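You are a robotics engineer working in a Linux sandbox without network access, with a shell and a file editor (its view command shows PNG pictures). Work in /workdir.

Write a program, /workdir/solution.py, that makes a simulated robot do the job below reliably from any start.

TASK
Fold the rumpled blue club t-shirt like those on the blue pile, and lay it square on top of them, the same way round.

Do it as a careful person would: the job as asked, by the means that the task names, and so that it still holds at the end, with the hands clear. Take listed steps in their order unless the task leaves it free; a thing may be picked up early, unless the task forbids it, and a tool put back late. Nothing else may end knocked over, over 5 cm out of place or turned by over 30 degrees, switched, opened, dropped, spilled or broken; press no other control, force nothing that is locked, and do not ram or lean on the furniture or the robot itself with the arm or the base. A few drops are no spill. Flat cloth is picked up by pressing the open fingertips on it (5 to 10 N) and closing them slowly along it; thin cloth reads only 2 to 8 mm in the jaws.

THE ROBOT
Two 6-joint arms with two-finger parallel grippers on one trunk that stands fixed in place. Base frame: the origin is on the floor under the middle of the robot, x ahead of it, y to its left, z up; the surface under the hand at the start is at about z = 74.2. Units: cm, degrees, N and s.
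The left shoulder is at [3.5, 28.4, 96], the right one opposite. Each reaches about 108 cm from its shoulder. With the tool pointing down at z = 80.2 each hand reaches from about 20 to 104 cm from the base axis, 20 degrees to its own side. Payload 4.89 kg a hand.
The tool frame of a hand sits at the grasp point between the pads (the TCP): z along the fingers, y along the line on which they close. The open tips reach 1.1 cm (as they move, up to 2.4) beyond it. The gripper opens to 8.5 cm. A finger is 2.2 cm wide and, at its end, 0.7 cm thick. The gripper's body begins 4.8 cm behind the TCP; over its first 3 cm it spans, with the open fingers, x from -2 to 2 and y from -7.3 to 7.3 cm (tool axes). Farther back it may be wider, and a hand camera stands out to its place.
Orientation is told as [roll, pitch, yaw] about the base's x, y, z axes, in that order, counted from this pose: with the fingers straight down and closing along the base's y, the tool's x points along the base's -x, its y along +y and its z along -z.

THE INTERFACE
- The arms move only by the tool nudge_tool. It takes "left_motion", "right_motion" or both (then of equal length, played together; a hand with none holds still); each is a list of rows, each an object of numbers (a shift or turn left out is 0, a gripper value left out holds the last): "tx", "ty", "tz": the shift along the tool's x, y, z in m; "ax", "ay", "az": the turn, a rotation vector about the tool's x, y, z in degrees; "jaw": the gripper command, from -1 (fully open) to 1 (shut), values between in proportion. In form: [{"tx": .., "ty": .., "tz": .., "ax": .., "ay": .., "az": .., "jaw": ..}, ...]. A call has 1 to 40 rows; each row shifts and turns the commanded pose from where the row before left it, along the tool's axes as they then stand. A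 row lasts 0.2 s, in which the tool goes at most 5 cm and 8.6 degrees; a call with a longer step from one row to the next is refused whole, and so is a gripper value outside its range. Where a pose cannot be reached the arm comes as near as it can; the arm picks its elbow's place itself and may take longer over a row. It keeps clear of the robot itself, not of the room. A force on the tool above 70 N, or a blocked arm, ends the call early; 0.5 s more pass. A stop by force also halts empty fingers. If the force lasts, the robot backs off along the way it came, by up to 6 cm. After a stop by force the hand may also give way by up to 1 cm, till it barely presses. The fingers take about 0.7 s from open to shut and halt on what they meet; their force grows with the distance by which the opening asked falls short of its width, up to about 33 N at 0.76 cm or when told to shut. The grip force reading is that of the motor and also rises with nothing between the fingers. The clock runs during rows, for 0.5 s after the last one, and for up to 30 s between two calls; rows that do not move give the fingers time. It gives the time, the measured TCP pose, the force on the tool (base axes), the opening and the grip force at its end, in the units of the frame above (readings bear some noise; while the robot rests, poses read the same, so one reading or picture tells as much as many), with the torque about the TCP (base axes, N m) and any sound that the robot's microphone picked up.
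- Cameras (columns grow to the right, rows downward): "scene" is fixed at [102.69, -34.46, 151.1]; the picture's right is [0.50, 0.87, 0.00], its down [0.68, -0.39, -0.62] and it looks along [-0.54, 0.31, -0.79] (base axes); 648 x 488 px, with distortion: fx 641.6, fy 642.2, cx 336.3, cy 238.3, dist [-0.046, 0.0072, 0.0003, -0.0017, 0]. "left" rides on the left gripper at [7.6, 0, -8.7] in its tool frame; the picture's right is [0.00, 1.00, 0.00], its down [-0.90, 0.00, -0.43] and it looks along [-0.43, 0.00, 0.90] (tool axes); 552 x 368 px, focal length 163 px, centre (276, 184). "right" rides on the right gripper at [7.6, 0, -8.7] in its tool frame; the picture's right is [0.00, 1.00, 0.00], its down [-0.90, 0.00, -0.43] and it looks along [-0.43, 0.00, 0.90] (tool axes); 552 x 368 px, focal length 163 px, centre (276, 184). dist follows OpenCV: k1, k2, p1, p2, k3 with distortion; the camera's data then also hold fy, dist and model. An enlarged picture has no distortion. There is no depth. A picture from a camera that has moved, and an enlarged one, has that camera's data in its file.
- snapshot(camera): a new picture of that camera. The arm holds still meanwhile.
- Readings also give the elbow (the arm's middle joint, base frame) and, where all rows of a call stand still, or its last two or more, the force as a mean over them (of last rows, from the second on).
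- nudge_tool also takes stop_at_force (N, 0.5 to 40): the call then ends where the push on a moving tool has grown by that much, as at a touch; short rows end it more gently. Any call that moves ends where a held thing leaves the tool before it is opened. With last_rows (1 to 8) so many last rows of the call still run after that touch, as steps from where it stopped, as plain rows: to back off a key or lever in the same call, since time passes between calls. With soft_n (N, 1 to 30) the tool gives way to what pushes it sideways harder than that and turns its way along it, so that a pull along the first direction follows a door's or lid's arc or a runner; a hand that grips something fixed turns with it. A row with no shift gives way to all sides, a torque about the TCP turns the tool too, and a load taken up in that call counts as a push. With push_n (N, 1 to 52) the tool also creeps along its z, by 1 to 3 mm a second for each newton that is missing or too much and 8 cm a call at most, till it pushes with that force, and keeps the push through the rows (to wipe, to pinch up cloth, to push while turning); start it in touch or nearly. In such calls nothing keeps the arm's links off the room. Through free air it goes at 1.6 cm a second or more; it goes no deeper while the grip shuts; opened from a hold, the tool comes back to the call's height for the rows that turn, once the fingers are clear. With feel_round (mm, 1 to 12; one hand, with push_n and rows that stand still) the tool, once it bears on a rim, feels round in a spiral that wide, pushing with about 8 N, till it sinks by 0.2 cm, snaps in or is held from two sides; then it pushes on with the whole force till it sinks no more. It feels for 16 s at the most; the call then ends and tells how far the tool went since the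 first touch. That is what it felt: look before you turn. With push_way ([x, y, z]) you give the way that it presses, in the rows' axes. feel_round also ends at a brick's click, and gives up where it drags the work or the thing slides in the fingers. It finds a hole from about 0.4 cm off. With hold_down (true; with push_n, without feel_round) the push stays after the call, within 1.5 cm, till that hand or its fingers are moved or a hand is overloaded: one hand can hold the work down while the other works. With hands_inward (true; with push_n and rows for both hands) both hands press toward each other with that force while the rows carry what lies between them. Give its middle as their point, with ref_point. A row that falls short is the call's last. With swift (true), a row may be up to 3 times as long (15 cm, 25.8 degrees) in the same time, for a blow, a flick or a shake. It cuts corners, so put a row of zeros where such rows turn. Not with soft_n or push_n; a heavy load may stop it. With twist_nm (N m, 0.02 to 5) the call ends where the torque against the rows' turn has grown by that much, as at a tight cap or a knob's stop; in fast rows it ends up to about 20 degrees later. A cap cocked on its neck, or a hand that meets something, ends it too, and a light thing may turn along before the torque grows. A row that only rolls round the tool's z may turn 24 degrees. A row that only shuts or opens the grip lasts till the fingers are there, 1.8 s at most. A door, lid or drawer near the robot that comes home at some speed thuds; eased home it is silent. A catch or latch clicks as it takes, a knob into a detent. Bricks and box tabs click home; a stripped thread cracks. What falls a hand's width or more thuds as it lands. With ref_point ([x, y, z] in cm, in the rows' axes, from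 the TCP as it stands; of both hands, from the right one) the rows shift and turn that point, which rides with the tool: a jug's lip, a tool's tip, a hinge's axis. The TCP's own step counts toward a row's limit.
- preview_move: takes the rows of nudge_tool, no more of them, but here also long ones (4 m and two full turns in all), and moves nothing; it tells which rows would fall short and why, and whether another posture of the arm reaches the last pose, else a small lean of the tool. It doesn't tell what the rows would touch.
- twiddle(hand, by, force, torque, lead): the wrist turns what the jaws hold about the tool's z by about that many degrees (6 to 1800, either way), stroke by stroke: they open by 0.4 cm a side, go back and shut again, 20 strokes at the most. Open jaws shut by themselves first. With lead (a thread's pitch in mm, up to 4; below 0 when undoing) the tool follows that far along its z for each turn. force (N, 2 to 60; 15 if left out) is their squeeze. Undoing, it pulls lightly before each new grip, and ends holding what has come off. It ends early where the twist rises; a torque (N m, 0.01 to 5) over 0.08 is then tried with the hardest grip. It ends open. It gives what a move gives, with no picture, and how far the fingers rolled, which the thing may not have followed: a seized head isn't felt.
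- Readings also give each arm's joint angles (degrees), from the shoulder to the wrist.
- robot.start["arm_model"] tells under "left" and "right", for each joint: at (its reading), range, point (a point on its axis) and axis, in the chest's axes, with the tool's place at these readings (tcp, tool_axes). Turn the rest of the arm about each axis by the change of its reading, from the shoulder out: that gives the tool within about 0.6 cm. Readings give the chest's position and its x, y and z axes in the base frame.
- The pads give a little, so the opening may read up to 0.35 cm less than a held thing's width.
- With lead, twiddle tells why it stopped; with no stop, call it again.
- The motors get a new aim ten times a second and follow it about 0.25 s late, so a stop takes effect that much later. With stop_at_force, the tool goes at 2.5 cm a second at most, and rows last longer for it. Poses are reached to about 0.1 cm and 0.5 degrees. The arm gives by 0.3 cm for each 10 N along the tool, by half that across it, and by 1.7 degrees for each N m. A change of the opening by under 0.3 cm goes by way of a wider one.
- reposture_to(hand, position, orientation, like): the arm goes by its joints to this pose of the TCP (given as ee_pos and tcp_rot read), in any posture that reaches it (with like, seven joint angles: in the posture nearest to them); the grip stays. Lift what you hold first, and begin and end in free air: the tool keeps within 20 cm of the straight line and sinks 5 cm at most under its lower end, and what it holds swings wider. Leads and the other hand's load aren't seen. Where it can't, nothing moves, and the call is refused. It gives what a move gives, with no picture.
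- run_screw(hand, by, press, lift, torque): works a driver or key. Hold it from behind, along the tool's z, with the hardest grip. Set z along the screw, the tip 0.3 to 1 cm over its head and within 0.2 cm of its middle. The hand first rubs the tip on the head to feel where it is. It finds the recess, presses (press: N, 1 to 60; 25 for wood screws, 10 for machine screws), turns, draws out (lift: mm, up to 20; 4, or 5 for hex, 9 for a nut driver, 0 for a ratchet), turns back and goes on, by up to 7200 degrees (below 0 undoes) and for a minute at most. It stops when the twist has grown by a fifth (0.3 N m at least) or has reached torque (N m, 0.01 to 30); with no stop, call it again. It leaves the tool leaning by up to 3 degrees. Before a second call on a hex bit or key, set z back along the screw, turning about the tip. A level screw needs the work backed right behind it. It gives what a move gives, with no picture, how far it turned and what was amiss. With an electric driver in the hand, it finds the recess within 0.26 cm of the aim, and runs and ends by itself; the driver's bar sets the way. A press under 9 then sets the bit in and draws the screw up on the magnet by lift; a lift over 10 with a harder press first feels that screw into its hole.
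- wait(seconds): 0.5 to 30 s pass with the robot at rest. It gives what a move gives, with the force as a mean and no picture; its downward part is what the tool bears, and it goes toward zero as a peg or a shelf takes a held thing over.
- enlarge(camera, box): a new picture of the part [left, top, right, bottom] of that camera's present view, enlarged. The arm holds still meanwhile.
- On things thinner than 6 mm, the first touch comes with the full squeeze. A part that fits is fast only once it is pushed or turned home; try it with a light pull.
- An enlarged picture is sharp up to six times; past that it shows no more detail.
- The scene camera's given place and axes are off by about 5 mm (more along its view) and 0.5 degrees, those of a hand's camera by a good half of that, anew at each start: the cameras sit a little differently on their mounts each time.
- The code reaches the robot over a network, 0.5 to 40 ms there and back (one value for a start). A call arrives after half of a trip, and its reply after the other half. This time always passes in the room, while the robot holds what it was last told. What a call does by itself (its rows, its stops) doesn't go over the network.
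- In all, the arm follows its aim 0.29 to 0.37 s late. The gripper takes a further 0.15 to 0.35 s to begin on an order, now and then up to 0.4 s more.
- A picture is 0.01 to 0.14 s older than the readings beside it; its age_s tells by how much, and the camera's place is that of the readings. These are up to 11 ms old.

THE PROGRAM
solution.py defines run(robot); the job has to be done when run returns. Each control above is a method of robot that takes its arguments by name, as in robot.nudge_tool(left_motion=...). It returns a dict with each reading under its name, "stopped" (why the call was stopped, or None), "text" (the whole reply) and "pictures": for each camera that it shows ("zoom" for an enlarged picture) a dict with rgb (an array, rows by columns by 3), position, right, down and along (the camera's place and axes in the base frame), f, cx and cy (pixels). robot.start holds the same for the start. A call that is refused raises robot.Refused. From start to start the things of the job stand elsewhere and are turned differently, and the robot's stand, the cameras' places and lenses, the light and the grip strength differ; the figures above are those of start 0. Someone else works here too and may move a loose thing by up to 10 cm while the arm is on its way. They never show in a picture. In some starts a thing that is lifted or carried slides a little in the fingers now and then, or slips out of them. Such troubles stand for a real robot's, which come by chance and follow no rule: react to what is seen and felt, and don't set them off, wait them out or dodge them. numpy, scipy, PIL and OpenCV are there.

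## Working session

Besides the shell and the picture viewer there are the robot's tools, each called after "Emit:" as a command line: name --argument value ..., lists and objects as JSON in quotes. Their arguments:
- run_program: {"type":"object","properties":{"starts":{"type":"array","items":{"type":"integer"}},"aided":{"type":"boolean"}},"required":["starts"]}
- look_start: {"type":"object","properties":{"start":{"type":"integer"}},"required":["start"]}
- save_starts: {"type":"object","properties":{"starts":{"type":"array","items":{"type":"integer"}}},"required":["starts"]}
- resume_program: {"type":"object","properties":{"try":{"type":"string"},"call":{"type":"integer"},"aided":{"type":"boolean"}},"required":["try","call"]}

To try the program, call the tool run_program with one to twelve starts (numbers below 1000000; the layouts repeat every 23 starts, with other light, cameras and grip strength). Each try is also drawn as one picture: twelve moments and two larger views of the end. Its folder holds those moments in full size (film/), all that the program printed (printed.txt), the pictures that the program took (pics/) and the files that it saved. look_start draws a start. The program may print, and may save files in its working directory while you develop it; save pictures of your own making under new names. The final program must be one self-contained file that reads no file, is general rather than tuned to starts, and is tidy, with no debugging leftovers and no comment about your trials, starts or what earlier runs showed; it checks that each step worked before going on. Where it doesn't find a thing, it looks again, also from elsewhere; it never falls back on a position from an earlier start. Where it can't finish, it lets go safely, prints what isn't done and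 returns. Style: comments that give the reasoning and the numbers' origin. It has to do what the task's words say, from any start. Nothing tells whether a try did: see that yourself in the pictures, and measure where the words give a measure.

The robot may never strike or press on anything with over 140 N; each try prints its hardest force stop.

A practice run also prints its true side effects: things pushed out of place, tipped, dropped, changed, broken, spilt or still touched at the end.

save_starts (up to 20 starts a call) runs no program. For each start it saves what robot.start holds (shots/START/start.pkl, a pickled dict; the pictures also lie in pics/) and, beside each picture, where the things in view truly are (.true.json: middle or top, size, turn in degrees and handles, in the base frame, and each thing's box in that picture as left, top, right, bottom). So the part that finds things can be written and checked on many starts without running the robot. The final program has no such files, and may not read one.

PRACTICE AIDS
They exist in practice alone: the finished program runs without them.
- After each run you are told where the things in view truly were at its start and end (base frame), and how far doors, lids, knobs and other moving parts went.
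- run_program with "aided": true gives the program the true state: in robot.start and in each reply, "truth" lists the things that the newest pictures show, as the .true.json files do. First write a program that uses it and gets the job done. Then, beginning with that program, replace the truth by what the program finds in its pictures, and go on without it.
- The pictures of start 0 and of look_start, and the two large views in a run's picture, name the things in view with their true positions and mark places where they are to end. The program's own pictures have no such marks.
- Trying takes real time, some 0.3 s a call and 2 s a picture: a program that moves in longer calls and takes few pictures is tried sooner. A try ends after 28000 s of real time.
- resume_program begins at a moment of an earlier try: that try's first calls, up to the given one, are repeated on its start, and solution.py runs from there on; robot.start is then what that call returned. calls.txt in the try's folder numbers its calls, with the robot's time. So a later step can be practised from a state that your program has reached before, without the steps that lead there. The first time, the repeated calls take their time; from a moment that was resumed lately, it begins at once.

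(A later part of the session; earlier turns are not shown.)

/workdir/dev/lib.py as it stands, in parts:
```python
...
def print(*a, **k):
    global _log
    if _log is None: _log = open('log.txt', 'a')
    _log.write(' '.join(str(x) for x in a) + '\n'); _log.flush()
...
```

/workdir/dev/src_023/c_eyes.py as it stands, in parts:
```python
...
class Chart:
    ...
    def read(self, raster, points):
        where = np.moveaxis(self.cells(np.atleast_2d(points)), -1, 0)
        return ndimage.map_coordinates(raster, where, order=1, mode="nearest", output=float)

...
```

View /workdir/dev/m.png

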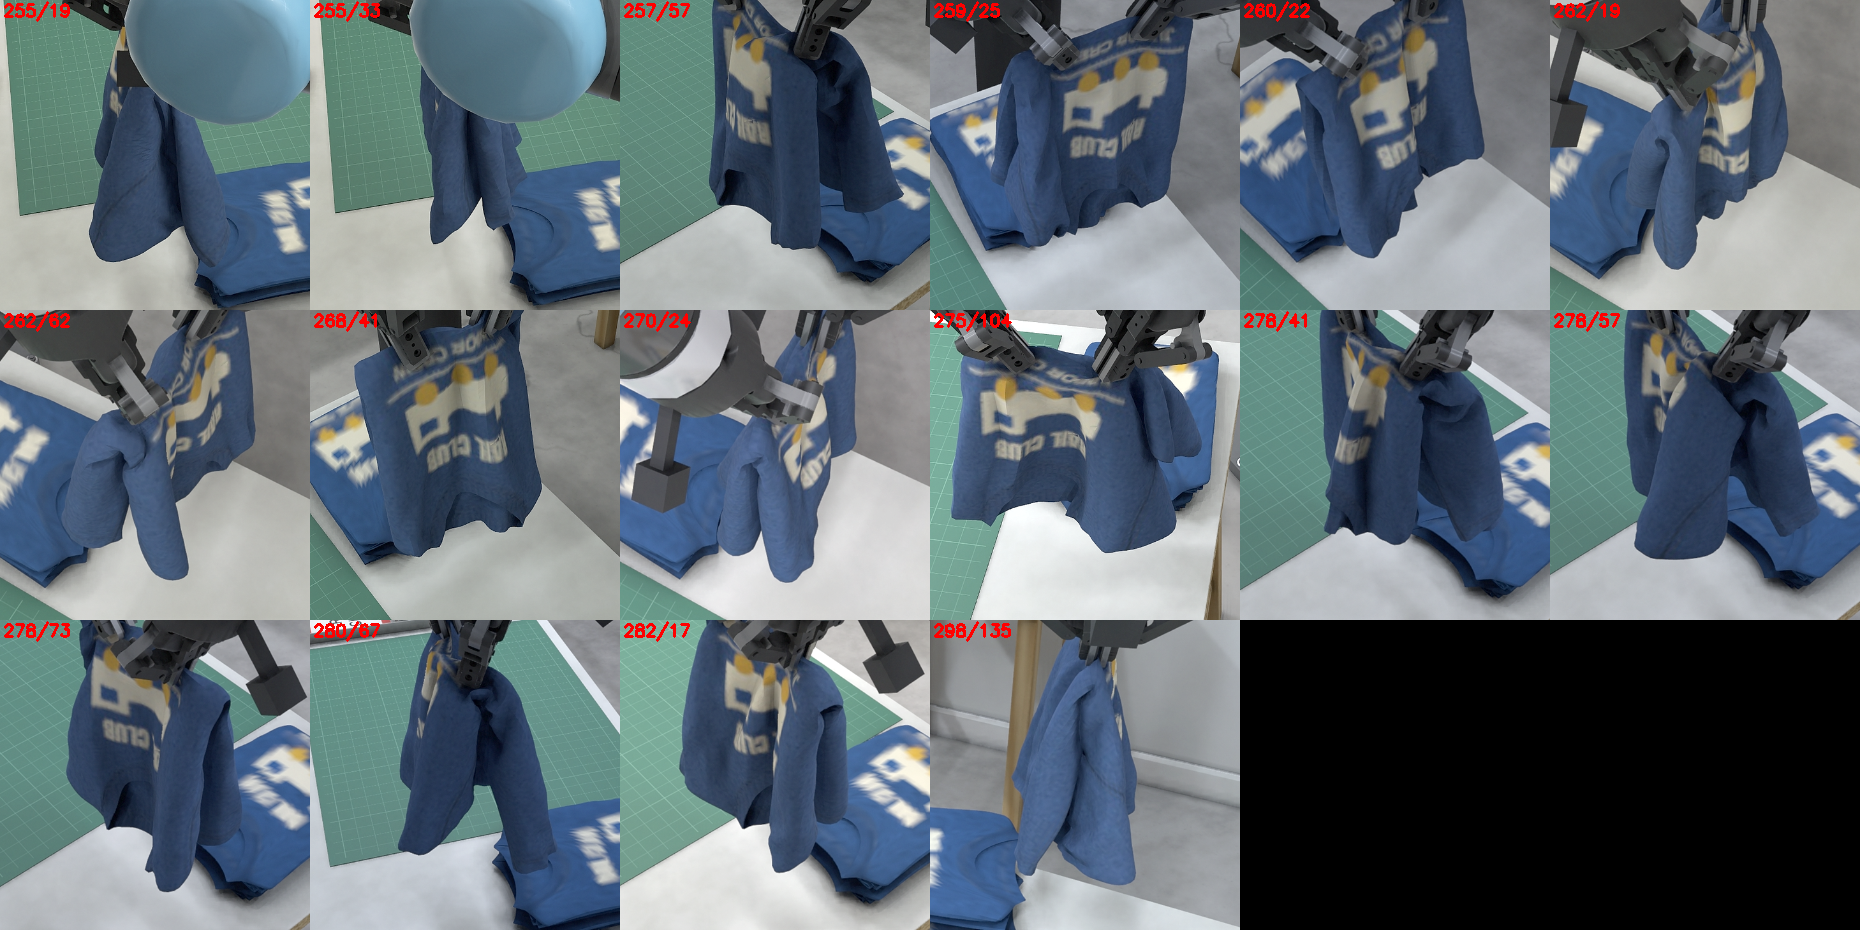

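```bash
cd /workdir; cat > dev/tension.py <<'E'
import sys,glob,re,numpy as np
num=lambda x:[float(v) for v in re.findall(r'-?\d+\.?\d*',x.replace('int64',''))]
R=[]
for run in sys.argv[1:]:
  for d in sorted(glob.glob(f'runs/{run}_start*'),key=lambda d:int(d.split('start')[1])):
    L=open(d+'/log.txt').read().split('\n'); s=int(d.split('start')[1])
    for i,l in enumerate(L):
        if l.startswith('STEP stack'):
            G=np.array([num(x) for x in re.findall(r'\[.*?\]',l)])
            af=next((m for m in L[i:] if m.startswith(('SQUARE','MISHAP'))),'')
            if af.startswith('MISHAP'): continue
            line=np.degrees(np.arctan2(*(G[0,:2]-G[1,:2])[::-1])); ask=(G[:,3]-line+90)%180-90
            k=next(j for j in range(i,len(L)) if 'push_n' in L[j]); T=[]
            for m in L[k+1:k+3]:
                a=[num(x) for x in re.findall(r'\[.*?\]',m)[1:]]; b=np.array(a[0][:2])-a[2][:2]; sp=np.linalg.norm(b); b/=sp
                T+=[sp,(np.array(a[3][:2])-a[1][:2])@b/2]
            pts=[m for m in L[i-4:i] if 'option stack' in m]
            R.append((T[3],f"{run} {s} span0 {np.linalg.norm(G[0,:2]-G[1,:2]):.1f} lifted {T[0]:.1f} T {T[1]:.1f} top {T[2]:.1f} T {T[3]:.1f} askew {ask.round()} lean {np.hypot(G[:,4],G[:,5]).round()} w {re.findall(r' w(0.[0-9]+)',L[k+2])}"+af.split(' area')[0].split('print')[-1][4:].replace('overhang','oh').replace('covered','cov')))
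for r in sorted(R): print(r[1])
E
python3 dev/tension.py 020 021 022 023
```

```text
022 228 span0 7.6 lifted 7.6 T 0.2 top 7.8 T -1.0 askew [ -1. -16.] lean [25. 10.] w ['0.69', '0.5'] off 0.4 oh 0.3
021 214 span0 7.2 lifted 7.3 T 0.1 top 7.2 T -0.6 askew [0. 0.] lean [25.  5.] w ['0.53', '0.68'] off 0.7 oh 0.0
023 259 span0 6.8 lifted 6.9 T -0.5 top 7.0 T -0.5 askew [0. 0.] lean [25. 35.] w ['0.49', '0.6'] cov 0.2 oh 0.0
021 208 span0 7.3 lifted 7.3 T 0.5 top 7.3 T -0.5 askew [0. 0.] lean [20. 15.] w ['0.67', '0.6'] off 0.5 oh 0.4
020 74 span0 8.4 lifted 8.4 T -0.4 top 8.1 T -0.4 askew [0. 0.] lean [15. 15.] w ['0.63', '0.72'] off 0.5 oh 0.0
023 262 span0 7.7 lifted 7.6 T 0.6 top 7.5 T -0.3 askew [33.  3.] lean [30.  5.] w ['0.39', '0.45'] cov 2.4 oh 0.9
022 222 span0 6.7 lifted 6.8 T 0.6 top 6.7 T -0.2 askew [-0. -0.] lean [15. 20.] w ['0.73', '0.52'] off 0.5 oh 0.0
022 221 span0 7.5 lifted 7.4 T 0.7 top 7.5 T -0.2 askew [ -1. -16.] lean [20. 15.] w ['0.56', '0.55'] off 0.3 oh 0.0
023 278 span0 6.6 lifted 6.4 T 0.2 top 6.4 T -0.1 askew [0. 0.] lean [25. 35.] w ['0.66', '0.52'] cov 0.0 oh 0.0
020 105 span0 6.0 lifted 6.1 T -0.3 top 6.1 T -0.1 askew [-0. -0.] lean [20. 20.] w ['0.6', '0.56'] off 0.3 oh 0.0
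022 227 span0 6.5 lifted 6.7 T 0.6 top 6.5 T -0.0 askew [ -1. -16.] lean [15. 20.] w ['0.65', '0.53'] off 0.5 oh 0.6
022 222 span0 7.7 lifted 7.7 T 1.0 top 7.7 T -0.0 askew [0. 0.] lean [35.  0.] w ['0.39', '0.63'] off 0.5 oh 4.7
020 70 span0 8.4 lifted 8.5 T 0.7 top 8.8 T 0.0 askew [17.  2.] lean [35.  5.] w ['0.52', '0.68'] off 0.6 oh 3.4
023 260 span0 6.4 lifted 6.4 T 0.2 top 6.5 T 0.1 askew [0. 0.] lean [10. 25.] w ['0.71', '0.7'] cov 0.2 oh 0.0
022 224 span0 8.3 lifted 8.4 T 0.4 top 8.5 T 0.1 askew [-15. -30.] lean [40.  5.] w ['0.65', '0.61'] off 0.5 oh 3.9
021 210 span0 6.7 lifted 6.7 T 0.5 top 7.4 T 0.1 askew [-0. -0.] lean [20. 15.] w ['0.59', '0.7'] off 0.5 oh 0.0
023 255 span0 6.5 lifted 6.6 T -0.1 top 6.4 T 0.1 askew [-0. -0.] lean [25. 35.] w ['0.49', '0.64'] cov -0.1 oh 0.0
021 218 span0 6.5 lifted 6.6 T 0.4 top 6.6 T 0.1 askew [-0. -0.] lean [20. 15.] w ['0.56', '0.65'] off 0.5 oh 0.0
023 255 span0 7.5 lifted 7.5 T 0.8 top 7.3 T 0.1 askew [-16. -16.] lean [35.  0.] w ['0.32', '0.69'] cov 0.7 oh 16.6
023 282 span0 7.0 lifted 7.0 T 0.2 top 6.9 T 0.2 askew [-0. -0.] lean [25. 35.] w ['0.45', '0.5'] cov 0.0 oh 0.0
020 72 span0 8.3 lifted 8.3 T 0.1 top 8.6 T 0.2 askew [-0. -0.] lean [15. 15.] w ['0.64', '0.59'] off 0.9 oh 0.0
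020 83 span0 7.1 lifted 6.9 T -0.2 top 6.7 T 0.3 askew [16.  1.] lean [15. 20.] w ['0.52', '0.56'] off 0.6 oh 0.0
022 226 span0 7.3 lifted 7.4 T 0.9 top 7.3 T 0.3 askew [1. 1.] lean [15. 15.] w ['0.6', '0.57'] off 0.6 oh 0.0
021 215 span0 7.2 lifted 7.2 T -0.4 top 7.2 T 0.3 askew [-0. -0.] lean [20. 15.] w ['0.42', '0.58'] off 0.5 oh 0.0
020 69 span0 7.0 lifted 7.1 T -0.3 top 7.6 T 0.3 askew [0. 0.] lean [30.  5.] w ['0.71', '0.39'] off 0.8 oh 0.0
021 207 span0 7.7 lifted 7.8 T -0.1 top 7.9 T 0.4 askew [-16. -16.] lean [40.  0.] w ['0.6', '0.64'] off 0.7 oh 4.7
021 212 span0 6.9 lifted 6.9 T 0.3 top 6.9 T 0.4 askew [33.  3.] lean [20. 15.] w ['0.48', '0.65'] off 0.5 oh 3.8
022 229 span0 7.1 lifted 7.0 T -0.3 top 6.7 T 0.4 askew [-0. -0.] lean [25. 30.] w ['0.46', '0.33'] off 0.7 oh 7.5
022 225 span0 6.6 lifted 6.7 T 0.0 top 7.0 T 0.5 askew [-0. -0.] lean [15. 20.] w ['0.64', '0.55'] off 0.4 oh 0.0
022 223 span0 6.0 lifted 6.1 T 0.2 top 5.9 T 0.6 askew [-0. -0.] lean [25. 35.] w ['0.64', '0.65'] off 0.5 oh 0.4
021 216 span0 6.0 lifted 5.9 T 2.4 top 5.9 T 0.6 askew [50.  5.] lean [30. 20.] w ['0.41', '0.61'] off 0.7 oh 3.3
022 219 span0 7.0 lifted 7.1 T -0.1 top 7.1 T 0.6 askew [16.  1.] lean [25. 10.] w ['0.56', '0.44'] off 0.4 oh 2.8
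023 262 span0 7.7 lifted 7.7 T 1.3 top 7.6 T 0.7 askew [-16. -31.] lean [40.  5.] w ['0.53', '0.44'] cov 0.6 oh 0.0
021 217 span0 6.8 lifted 6.7 T 0.0 top 6.9 T 0.7 askew [0. 0.] lean [15. 20.] w ['0.5', '0.5'] off 0.6 oh 0.3
022 220 span0 6.7 lifted 6.7 T 0.4 top 6.7 T 0.8 askew [0. 0.] lean [15. 20.] w ['0.66', '0.65'] off 0.4 oh 0.0
022 229 span0 6.4 lifted 6.3 T 0.5 top 6.0 T 0.9 askew [0. 0.] lean [25. 35.] w ['0.48', '0.26'] off 0.8 oh 1.5
023 270 span0 6.9 lifted 6.9 T 0.3 top 6.9 T 1.0 askew [0. 0.] lean [15. 20.] w ['0.47', '0.71'] cov 0.9 oh 0.0
022 232 span0 6.9 lifted 7.0 T 1.2 top 7.0 T 1.1 askew [48.  3.] lean [20. 15.] w ['0.4', '0.6'] off 0.7 oh 5.1
021 211 span0 6.6 lifted 6.5 T 3.2 top 6.4 T 1.1 askew [-17.  -2.] lean [35. 30.] w ['0.6', '0.48'] off 0.6 oh 0.0
023 268 span0 6.7 lifted 6.6 T 2.3 top 6.6 T 1.2 askew [33.  3.] lean [30. 10.] w ['0.69', '0.54'] cov -0.3 oh 0.0
023 298 span0 6.1 lifted 6.0 T 1.9 top 6.1 T 1.4 askew [0. 0.] lean [25. 35.] w ['0.34', '0.28'] cov 4.9 oh 6.3
020 101 span0 6.7 lifted 6.9 T 0.7 top 6.8 T 1.4 askew [33.  3.] lean [40.  5.] w ['0.46', '0.59'] off 0.6 oh 0.1
022 232 span0 6.9 lifted 7.0 T 1.6 top 7.0 T 1.6 askew [-0. -0.] lean [25. 35.] w ['0.43', '0.44'] off 0.5 oh 0.0
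020 52 span0 9.7 lifted 9.7 T 1.3 top 9.6 T 1.6 askew [-43.   2.] lean [15. 25.] w ['0.51', '0.52'] off 0.5 oh 0.2
023 275 span0 7.0 lifted 6.9 T 2.8 top 7.0 T 1.7 askew [51. 36.] lean [20. 15.] w ['0.27', '0.42'] cov -0.1 oh 11.9
020 68 span0 9.0 lifted 8.7 T 3.7 top 8.5 T 2.1 askew [79.  4.] lean [20. 15.] w ['0.58', '0.54'] off 0.6 oh 0.0
023 278 span0 7.5 lifted 7.3 T 3.8 top 7.4 T 2.4 askew [48.  3.] lean [20. 15.] w ['0.36', '0.55'] cov 3.0 oh 0.1
023 280 span0 9.2 lifted 9.3 T 4.0 top 9.1 T 2.5 askew [63.  3.] lean [20.  5.] w ['0.56', '0.69'] cov -0.1 oh 2.0
021 209 span0 6.5 lifted 6.3 T 4.8 top 6.1 T 2.9 askew [ 63. -12.] lean [20. 25.] w ['0.41', '0.46'] off 0.4 oh 2.1
023 278 span0 7.2 lifted 7.1 T 4.0 top 7.2 T 3.4 askew [49.  4.] lean [20. 15.] w ['0.42', '0.45'] cov 1.5 oh 0.0
021 213 span0 7.6 lifted 7.5 T 4.9 top 7.6 T 3.6 askew [48.  3.] lean [20. 15.] w ['0.41', '0.54'] off 0.4 oh 1.9
023 257 span0 10.1 lifted 10.1 T 4.2 top 9.9 T 3.8 askew [63.  3.] lean [15.  5.] w ['0.49', '0.58'] cov -0.4 oh 0.1
020 71 span0 8.5 lifted 8.1 T 5.4 top 8.3 T 3.9 askew [-64.  -4.] lean [40. 25.] w ['0.51', '0.76'] off 0.3 oh 0.0
020 63 span0 8.2 lifted 8.0 T 4.1 top 8.1 T 4.2 askew [-19.  41.] lean [40. 15.] w ['0.73', '0.42'] off 0.6 oh 0.0
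```

```bash
cd /workdir && ls && ls src dev && wc -l src/*.py solution.py
```

```text
dev
pics
runs
shots
solution.py
src
start0
dev:
__pycache__
all.py
build.py
cal.pkl
col.py
draws.py
ed.py
ends.py
exp.py
fake.py
final.py
flat.py
grid.py
grips.py
last.py
lib.py
m.png
m1.png
m2.png
mont.py
off.py
pre.py
reach.py
seq.py
sheet.py
sheet0.png
sheet1.png
sheet2.png
sheet3.png
sheet4.png
src_009
src_012
src_016
src_018
src_020
src_020b
src_021
src_022
src_023
stat.py
steps.sh
t.py
t_cal.py
t_cal2.py
t_half.py
t_plan.py
t_show.py
t_spread.py
tension.py
tucks.py
tucks2.py
vis.py
x.json
x_block.py
x_gap.py
x_job.py
x_main.py
x_stack.py
x_survey.py
xb.sh
xs.sh

src:
a_head.py
b_arms.py
c_eyes.py
d_shirt.py
dev_hooks.py
e_bench.py
f_holds.py
g_hands.py
z_job.py
    84 src/a_head.py
   361 src/b_arms.py
   148 src/c_eyes.py
   380 src/d_shirt.py
    21 src/dev_hooks.py
   168 src/e_bench.py
   332 src/f_holds.py
    82 src/g_hands.py
   426 src/z_job.py
  2018 solution.py
  4020 total
```

```bash
cd /workdir && cat src/z_job.py
```

```text
# ---------------------------------------------------------------- the job

MOST_STEPS = 72             # a fold takes six steps when all goes well
# What differs between the ways to hang the shirt from both hands: how much it matters that the
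# jaws close across the hands' line, their opening, how deep the cloth hangs, and the most that
# the hands can be apart.
Kind = collections.namedtuple("Kind", "name strictness opening depth widest")
BY_ENDS = Kind("ends", LOOSE, NARROW, DIAGONAL + 2, 53)
BY_FLANK = Kind("flank", LOOSE, NARROW, FROM_FLANK, 38)
BY_CREASE = Kind("crease", STRICT, WIDE, FROM_CREASE, 40)
CHECKED = vec(-18, 0, 18)   # where along the shirt its creases are judged
# One such hold: its own cost, the two places (the left hand's first), the lays that may follow,
# the hands' distance once the cloth is taut, and the sides that will then lie tucked under.
Hold = collections.namedtuple("Hold", "kind cost points lays span tucked", defaults=[()])


def landmark(cloth, shape, point):
    """Where to pinch the corner of the real cloth that is nearest to this corner of the fitted
    shape, and whether another layer is in the way (see Fold.overlap)."""
    place = shape.where(point)
    out = unit(place - shape.where(0.9 * point))
    near = cloth.near(place, 6)
    if not len(near):
        return place, 2
    overlap = shape.overlap(point)
    if not overlap or cloth.distance(place)[0] > -3.5:
        corner = near[np.argmax(near @ out - 0.5 * np.abs((near - place) @ across(out)))]
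        place = cloth.near(corner, 3.4).mean(0)
    return place, overlap


def within_edge(cloth, line):
    """The point 2 cm before this line, of points 0.2 cm apart, last leaves the cloth."""
    inside = np.flatnonzero(cloth.distance(line) < 0)
    return line[inside[-1] - 10] if len(inside) > 10 else None


def crease_ends(cloth, spread, side, offsets):
    """The two places to pinch on a line along this side, 2 cm within the cloth's real ends.
    `offsets` tells the line's distance from the middle line, by x."""
    x = np.arange(HEM - 4, NECK + 4, 0.2)
    line = spread.place(np.c_[x, side * np.broadcast_to(offsets(x), x.shape)])
    if np.sum(cloth.distance(line) < 0) > 100:
        return np.array([within_edge(cloth, line), within_edge(cloth, line[::-1])])


def crease_aim(x):
    """Where to pinch for a crease. The soft fold bulges by 0.3 cm, and the hem's corners spread
    by as much again when the strip is halved."""
    return CREASE - np.interp(x, [HEM, NECK], [0.8, 0.3])


def crease_error(spread, side):
    return np.abs(spread.crease(side, CHECKED) - CREASE).max()


def is_neat(cloth, spread):
    """Flat, with nothing sticking out, and creased about where the pile's shirts are."""
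    if spread.misfit(cloth) > 0.8 or spread.errors(cloth).max() > 3 or spread.pleat > 3:
        return False
    if len(spread.creases) == 1:
        return crease_error(spread, *spread.creases) < 2.5
    off_centre = spread.crease(1, PRINT[0]) - spread.width(PRINT[0]) / 2
    too_wide = spread.width(CHECKED) - 2 * CREASE
    return abs(off_centre) < 1.8 and -1.8 < too_wide.min() and too_wide.max() < 2.2


class Job:
    """Each step begins with a fresh look, so a shirt that has slipped, been moved or fallen
    badly is simply taken up again from the state that it is in."""

    def __init__(self, robot):
        self.rig = Rig(robot)
        self.hands = Hands(self.rig)
        self.library = FoldLibrary()
        self.bench = self.planner = None
        self.steps = []
        self.tucked = ()        # the sides that should be lying tucked under
        self.chance = np.random.default_rng(0)

    def run(self):
        self.bench = Bench(self.rig)
        self.planner = Planner(self.bench)
        for _ in range(MOST_STEPS):
            try:
                if self.step(self.survey() if self.steps else self.bench.heap):
                    return
            except Mishap as mishap:
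                dev("MISHAP", mishap)  # DEV
                self.steps.append("mishap")
                self.recover()
        self.bench.find_shirt()  # DEV
        raise Stuck("the shirt would not lie as it should")

    def survey(self):
        """Look at the pile, on which the plans depend, and at the shirt."""
        if self.bench.follow_pile():
            self.planner = Planner(self.bench)
        return self.bench.find_shirt()

    def step(self, cloth):
        """Do the most advanced thing that the shirt's state allows. True when all is done."""
        if cloth is None:
            return self.unstack()
        spread = fit_spread(cloth, self.tucked)
        neat = spread and self.tucked and is_neat(cloth, spread)
        dev_state(cloth, spread, None, neat)  # DEV
        if neat and len(self.tucked) == 2 and self.tries("stack") < 3:
            return self.stack(spread)
        if neat and len(self.tucked) == 1 and self.tries("tuck") < 4 and self.tuck(cloth, spread):
            return False
        if spread and (spread.misfit(cloth) > 2.1 or abs(spread.bend) > 25 or spread.pleat > 10):
            spread = None
        holds = []
        if spread and spread.face_up and self.tries("crease") < 6:
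            holds += self.crease_holds(cloth, spread)
        # With a single fold the shirt covers at least half of its 1400 square cm.
        folds = fit_fold(cloth, self.library) if cloth.area > 700 and len(self.tucked) < 2 else []
        dev_state(cloth, spread, folds, neat)  # DEV
        shapes = [(fold.misfit + fold.doubt, fold) for fold in folds[:1]]
        shapes += [(spread.misfit(cloth) + 0.2, spread)] if spread else []
        off, shape = min(shapes, key=lambda pair: pair[0], default=(np.inf, None))
        if off > (0.7 if self.streak("corner") else 1.55):      # a cone can mimic a fold
            shape = None
        if shape and self.tries("flank") < 4:
            holds += self.flank_holds(cloth, shape)
        if self.rehang(holds):
            return False
        if self.steps[-1:] == ["corner"] or self.steps[-3:] == ["corner", "ends", "mishap"]:
            if (not self.tries("ends") or cloth.area < 700) and self.rehang(self.end_holds(cloth)):
                return False
        self.take_corner(cloth, shape)
        return False

    def tries(self, name):
        """How often this step was begun since the shirt last hung from one corner."""
        return list(itertools.takewhile(lambda step: step != "corner", self.steps[::-1])).count(name)

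    def streak(self, name):
        """How often this step has just been done in a row."""
        return len(list(itertools.takewhile(lambda step: step == name, self.steps[::-1])))

    def whim(self):
        """A random cost that grows with recent mishaps, so that they are not simply repeated."""
        return self.chance.uniform(0, 6 * self.steps[-4:].count("mishap"))

    def begin(self, name, grips, opening, outline):
        self.steps.append(name)
        dev("STEP", name, *[x for h in grips for x in (h, grips[h])])  # DEV
        self.hands.pinch(grips, opening)
        self.bench.expected = bounds(outline, 6)

    def recover(self):
        """After a mishap, set down whatever is still held."""
        rig, hands = self.rig, self.hands
        for _ in range(3):
            try:
                high = [h for h in hands.holding if rig.width(h) >= HELD
                        and rig.aim[h][2] > self.bench.ground(rig.aim[h][:2]) + 5]
                if high:
                    hand = min(high, key=lambda h: self.planner.cone_lays(h).costs.min())
                    hands.keep(hand)
                    self.steps.append("corner")
                    self.trail_alone(hand)
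                elif hands.holding:
                    hands.release(vec(0, 0))
                return
            except Mishap as mishap:
                dev("MISHAP again", mishap)  # DEV
                rig.part()
        raise Stuck("the arms are blocked")

    def take_corner(self, cloth, shape):
        """Hang the shirt from one corner, which shakes out any tangle, and trail it."""
        options = [(-40 * sharp + self.chance.uniform(0, self.steps.count("corner")), point)
                   for _, point, sharp in cloth.tips()]
        for side in (1, -1) if shape else ():   # from a hem corner the opposite cuff hangs lowest
            point, overlap = landmark(cloth, shape, CORNER * [1, side])
            options.append((10 * overlap - 27, point))
        # Where it was just held to no avail, layers may be bunched; they would stay so.
        bunched = lambda point: any(length(point - place) < 7 for place in self.hands.let_go)
        self.take_best_corner([(cost + 12 * bunched(point), point) for cost, point in options
                               if cloth.distance(point)[0] < 0], cloth)

    def take_best_corner(self, options, cloth):
        best = np.inf, None
        for (cost, point), hand in itertools.product(options, HANDS):
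            lays = self.planner.cone_lays(hand)
            cost += lays.costs.min() + self.whim()
            if cost < best[0] and point[0] > 1.2 - RIM:
                grips, strain = choose_grips(self.bench, {hand: point}, 0, lays.ends[np.argmin(lays.costs)], 0)
                best = min(best, (cost + strain, grips), key=lambda option: option[0])
        if best[1] is None:
            raise Stuck("the shirt is out of reach")
        self.begin("corner", best[1], NARROW, cloth.edge)
        self.trail_alone(*best[1])

    def trail_alone(self, hand):
        lays, here = self.planner.cone_lays(hand), self.hands.middle()
        lay = lays.some(np.argmin(lays.costs + length(lays.before(CONE) - here) / 100))
        self.tucked = ()
        self.bench.expected = bounds(lay.place(grid([0, CONE + 4], [-11, 11])), 6)
        stations = lay.stations(CONE, 0, None)
        self.hands.carry([(0.8 * here + 0.2 * stations[0][0], TABLE + 38, 0, None), *stations])
        self.hands.release(lay.ways)

    def end_holds(self, cloth):
        """The trailed shirt by its two ends. Between two opposite corners it hangs with a single
        fold, which can be recognised."""
        return [Hold(BY_ENDS, -length(a[0] - b[0]) - 15 * (a[2] + b[2]), np.array([a[1], b[1]]),
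                     self.planner.ends_lays(sense), ENDS_SPAN)
                for a, b in itertools.permutations(cloth.tips(), 2) for sense in (1, -1)
                if length(a[0] - b[0]) > 28]

    def flank_holds(self, cloth, shape):
        """By the cuff and the hem corner of one side. No cloth lies beyond that line, so the
        shirt hangs in one layer and can be laid flat, either side up."""
        holds = []
        for side in (1, -1):
            points, overlaps = zip(*(landmark(cloth, shape, point) for point in flank_hold(side)))
            if max(overlaps) < 2 and length(points[0] - points[1]) > 20:
                true_side = side if shape.face_up else -side
                cost = 25 + 8 * sum(overlaps)       # dearer than going on to a crease
                holds += [Hold(BY_FLANK, cost + (0 if up else 3), np.array(points)[::order],
                               self.planner.flank_lays(true_side, order, up), length(CUFF - CORNER))
                          for order in (1, -1) for up in (True, False)]
        return holds

    def crease_holds(self, cloth, spread):
        """The face-up shirt by the line of one crease. That draws out any pleat and lets the
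        other side fall open, and as it is trailed down again the flap comes to lie underneath."""
        holds = []
        for side in (1, -1):
            if side in spread.creases:      # a good crease is kept, by pinching just within it
                usable = crease_error(spread, side) < 1.5
                points = crease_ends(cloth, spread, side, lambda x: spread.crease(side, x) - 1.2)
            else:                           # the other flap must not reach under this pinch
                usable = spread.crease(-side, HEM) > 5.5
                points = crease_ends(cloth, spread, side, crease_aim)
            doubt = np.array([np.inf] if points is None else [spread.misfit(cloth, p) for p in points])
            if usable and doubt.max() < 1.0:
                cost = 15 * np.maximum(doubt - 0.4, 0).sum() + 12 * max(self.streak("crease") - 1, 0)
                holds += [Hold(BY_CREASE, cost, points[::order], self.planner.crease_lays(side, order),
                               length(points[0] - points[1]), (side,)) for order in (1, -1)]
        return holds

    def lift(self, here, lay, depth, turn, span):
        """Stations from the table to the end of a lay; at the second the shirt hangs free."""
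        over = (here + lay.before(depth / 2)) / 2
        return [(over, TABLE + 0.8 * depth, turn / 2, None), *lay.stations(depth, turn, span)]

    def rehang(self, holds):
        """Take the best of these holds, lift the shirt, stretch it and trail it down again.
        False if none is within reach."""
        planner, hands = self.planner, self.hands
        options = []
        for hold in holds:
            if hold.points[:, 0].min() > 1.2 - RIM:
                pinch = planner.pair(hold.points[None], hold.kind.strictness)[0]
                costs = (hold.lays.costs + hold.cost + self.whim()
                         + planner.turn_cost(hold.points[0] - hold.points[1], hold.lays.lines))
                options += [(costs[k] + min(pinch, 15), costs[k], hold, hold.lays.some(k))
                            for k in np.argsort(costs)[:2]]
        best = np.inf, None
        for estimate, cost, hold, lay in sorted(options, key=lambda option: option[0])[:14]:
            if estimate < best[0] - 1:
                turn = planner.turn(hold.points[0] - hold.points[1], lay.lines)
                grips, strain = self.try_out(hold.points, hold.kind.strictness, self.lift(
                    hold.points.mean(0), lay, hold.kind.depth, turn, hold.span))
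                dev("  option", hold.kind.name, hold.points, "own", float(hold.cost), "lay", lay.costs, lay.ends, bearing(lay.ways), "turn", turn, "estimate", estimate - cost, "strain", strain)  # DEV
                if cost + strain < best[0] and strain < 45:
                    best = cost + strain, (grips, hold, lay)
        if best[1] is None:
            return False
        grips, hold, lay = best[1]
        name, _, opening, depth, widest = hold.kind
        self.begin(name, grips, opening, lay.place(grid([-2, depth + 2], [-26, 26])))
        self.tucked = ()

        def stations():
            return self.lift(hands.middle(), lay, depth, planner.turn(hands.bar(), lay.lines), None)

        hands.carry(stations()[:2])
        hands.stretch(widest)
        hands.carry(stations()[2:])
        self.tucked = hold.tucked
        hands.release(lay.ways)
        return True

    def try_out(self, points, strictness, stations):
        """The grips for two points and the cost of going on through the stations, in thought."""
        end, _, turn, span = stations[-1]
        grips, cost = choose_grips(self.bench, dict(zip(HANDS, points)), strictness, end, turn, span)
        try:
            return grips, cost + (self.rig.sweep(grips, stations)[1] if grips else 0)
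        except Mishap:
            return None, np.inf

    def tuck(self, cloth, spread):
        """Lift the second side by its crease line just until its flap hangs, and trail it back."""
        side = -self.tucked[0]
        # Half of the first crease's error is made up for, to keep the width.
        points = crease_ends(cloth, spread, side,
                             lambda x: crease_aim(x) + 0.5 * (CREASE - spread.crease(-side, x)))
        if points is None or points[:, 0].min() < 1.2 - RIM:
            return False
        out = turned(vec(0, side), spread.angle)
        arc = [(points.mean(0) - back * out, TABLE + height, 0, None) for back, height in ARC]
        grips, cost = min((self.try_out(points[::order], STRICT, arc) for order in (1, -1)),
                          key=lambda option: option[1])
        dev("  option tuck", points, cost)  # DEV
        if cost > 30:
            return False
        self.begin("tuck", grips, WIDE, spread.outline())
        self.tucked = (1, -1)
        self.hands.carry(arc, step=3.5)
        self.hands.release(out)
        return True

    def draw(self, spread, shift, order):
        """Draw the strip lengthwise by one end, and find it again."""
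        along = heading(spread.axis().angle) * shift
        points = spread.axis().place(end_hold(shift)[::order])
        end = points.mean(0) + along
        floor = self.bench.ground(points + along).max()
        stations = [(place, floor + height, 0, None)
                    for place, height in ((points.mean(0), 3), (end, 3), (end, 1.5))]
        grips, cost = self.try_out(points, LOOSE, stations)
        dev("  option draw", points, shift, cost)  # DEV
        if not grips:
            raise Mishap("the strip is out of reach")
        self.begin("draw", grips, WIDE, spread.outline() + along)
        self.hands.carry(stations, step=3)
        self.hands.release(unit(along))
        cloth = self.bench.find_shirt()
        spread = cloth and follow_strip(cloth, spread, along)
        dev_state(cloth, spread, None, is_neat(cloth, spread))  # DEV
        if not spread or spread.misfit(cloth) > 1.5:
            raise Mishap("the strip has come undone")
        return spread

    def stack(self, spread):
        """Lift the strip by its middle, which folds it in half, and trail it onto the pile."""
        bench, planner, hands = self.bench, self.planner, self.hands
        pile = bench.pile = bench.find_pile(bench.pile.place(PACK_MIDDLE), spread.outline())
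        costs = planner.finishing(lambda points: spread.axis().place(points)[None], 0)
        choice = min(costs, key=lambda key: costs[key][0])
        dev("  halving", costs[None], choice, costs[choice])  # DEV
        if choice:
            spread = self.draw(spread, *choice)
        axis, way = spread.axis(), -heading(pile.angle)
        lay = Lays(pile.place([HALFWAY + 0.42 * WIDE, 0]), way, -1, 0)
        turn = planner.turn(heading(axis.angle + 90), lay.lines)
        # Up until the halves and their sleeves hang clear of the pile, over to its far end, and
        # then forward as fast as down.
        stations = [(axis.place([HALFWAY, 0]), PILE_TOP + 26, 0, None)] + [
            (lay.before(back), PILE_TOP + height, turn, None)
            for back, height in ((24, 27), (23, 20), (6, 5.5), (0, 1.5))]
        options = []
        for inset in INSET - vec(0, 0.5, 1, 1.6):     # the arms may need more room
            half = spread.width(HALFWAY) / 2 - inset
            points = axis.place([(HALFWAY, half), (HALFWAY, -half)])
            grips, cost = self.try_out(points, STRICTEST, stations)
            options.append((cost + 10 * (INSET - inset), grips))
            dev("  option stack", points, cost)  # DEV
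        _, grips = min(options, key=lambda option: option[0])
        if not grips:
            self.steps.append("stack")
            return False
        self.begin("stack", grips, WIDE, bench.pile_outline(0))
        self.tucked = ()
        hands.carry(stations[:2], step=3.5)
        dev_scene(self.rig, vec(*hands.middle(), PILE_TOP + 12))  # DEV
        hands.carry([(end, z, 0, None) for end, z, _, _ in stations[2:]], step=3)
        hands.release(way)
        fussy = len(self.steps) < MOST_STEPS / 3        # while there is ample time to do better
        return bench.lies_square(bench.look_at_pile(), fussy) or self.unstack()

    def unstack(self):
        """Take a shirt that lies badly on the pile off again, to start afresh."""
        bench = self.bench
        cloth = bench.look_at_pile()
        if cloth is None or len(self.steps) > MOST_STEPS - 20:      # too late to start afresh
            raise Stuck("the shirt does not lie square on the pile")
        if self.steps[-9:] == ["unstack", "corner", "mishap"] * 3:
            raise Stuck("no loose shirt is to be found, beside the pile or on it")
        self.steps.append("unstack")
        dev("STEP unstack")  # DEV
        # Where it overhangs far, the cloth is surely the loose shirt; else its chest is taken.
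        # Near the pile's edge a finger would slip down the side and shove the pile.
        options = [(0, point) for _, point, _ in cloth.tips() if bench.off_pile(point) > 4]
        options += [(6 - spot[0] / 3, bench.pile.place(PACK_MIDDLE + spot))
                    for spot in grid([0, 6], [-4, 0, 4])]
        self.take_best_corner(options, cloth)
        return False

    def finish(self):
        """Let go of whatever is held, and clear the hands."""
        try:
            self.recover()
            self.rig.travel({h: self.rig.idle(h) for h in HANDS})
        except (Stuck, Mishap) as trouble:
            print("The hands could not be cleared:", trouble)


def dev_state(cloth, spread, folds, neat):  # DEV
    v = cloth.view; im = np.ascontiguousarray(v.rgb[::-1, ::-1, ::-1])  # DEV
    px = lambda p: np.int32(np.array(v.shape)[::-1] - 1 - v.cells(p)[:, ::-1])  # DEV
    text = f"A{cloth.area:.0f} P{cloth.print_area:.0f}"  # DEV
    if folds: text += f" fold {folds[0].misfit:.2f}+{folds[0].doubt:.1f} up{folds[0].face_up:d}"  # DEV
    if spread: text += f" {'U' if spread.face_up else 'D'}{spread.misfit(cloth):.2f} x{spread.errors(cloth).max():.1f} p{spread.pleat:.1f} b{spread.bend:.0f} " + " ".join(str(c.round(1)) for c in spread.creases.values()) + " neat" * bool(neat)  # DEV
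    if folds:  # DEV
        for q, t in zip(px(folds[0].where(PATTERN.edge)), (folds[0].beyond(PATTERN.edge) > 0) == folds[0].flap_on_top): cv2.circle(im, tuple(q), 1, (0, 255, 255) if t else (60, 60, 255), -1)  # DEV
    elif spread:  # DEV
        for q in px(spread.outline())[::2]: cv2.circle(im, tuple(q), 1, (0, 255, 0), -1)  # DEV
    cv2.imwrite(f"s{_n[0]:02d}.png", im); dev("STATE", _n[0], text)  # DEV


def run(robot):
    robot = DevResume(robot)  # DEV
    job = Job(robot)
    try:
        job.run()
    except (Stuck, Mishap) as trouble:
        print("The shirt is not folded and stacked:", trouble)
    job.finish()
```

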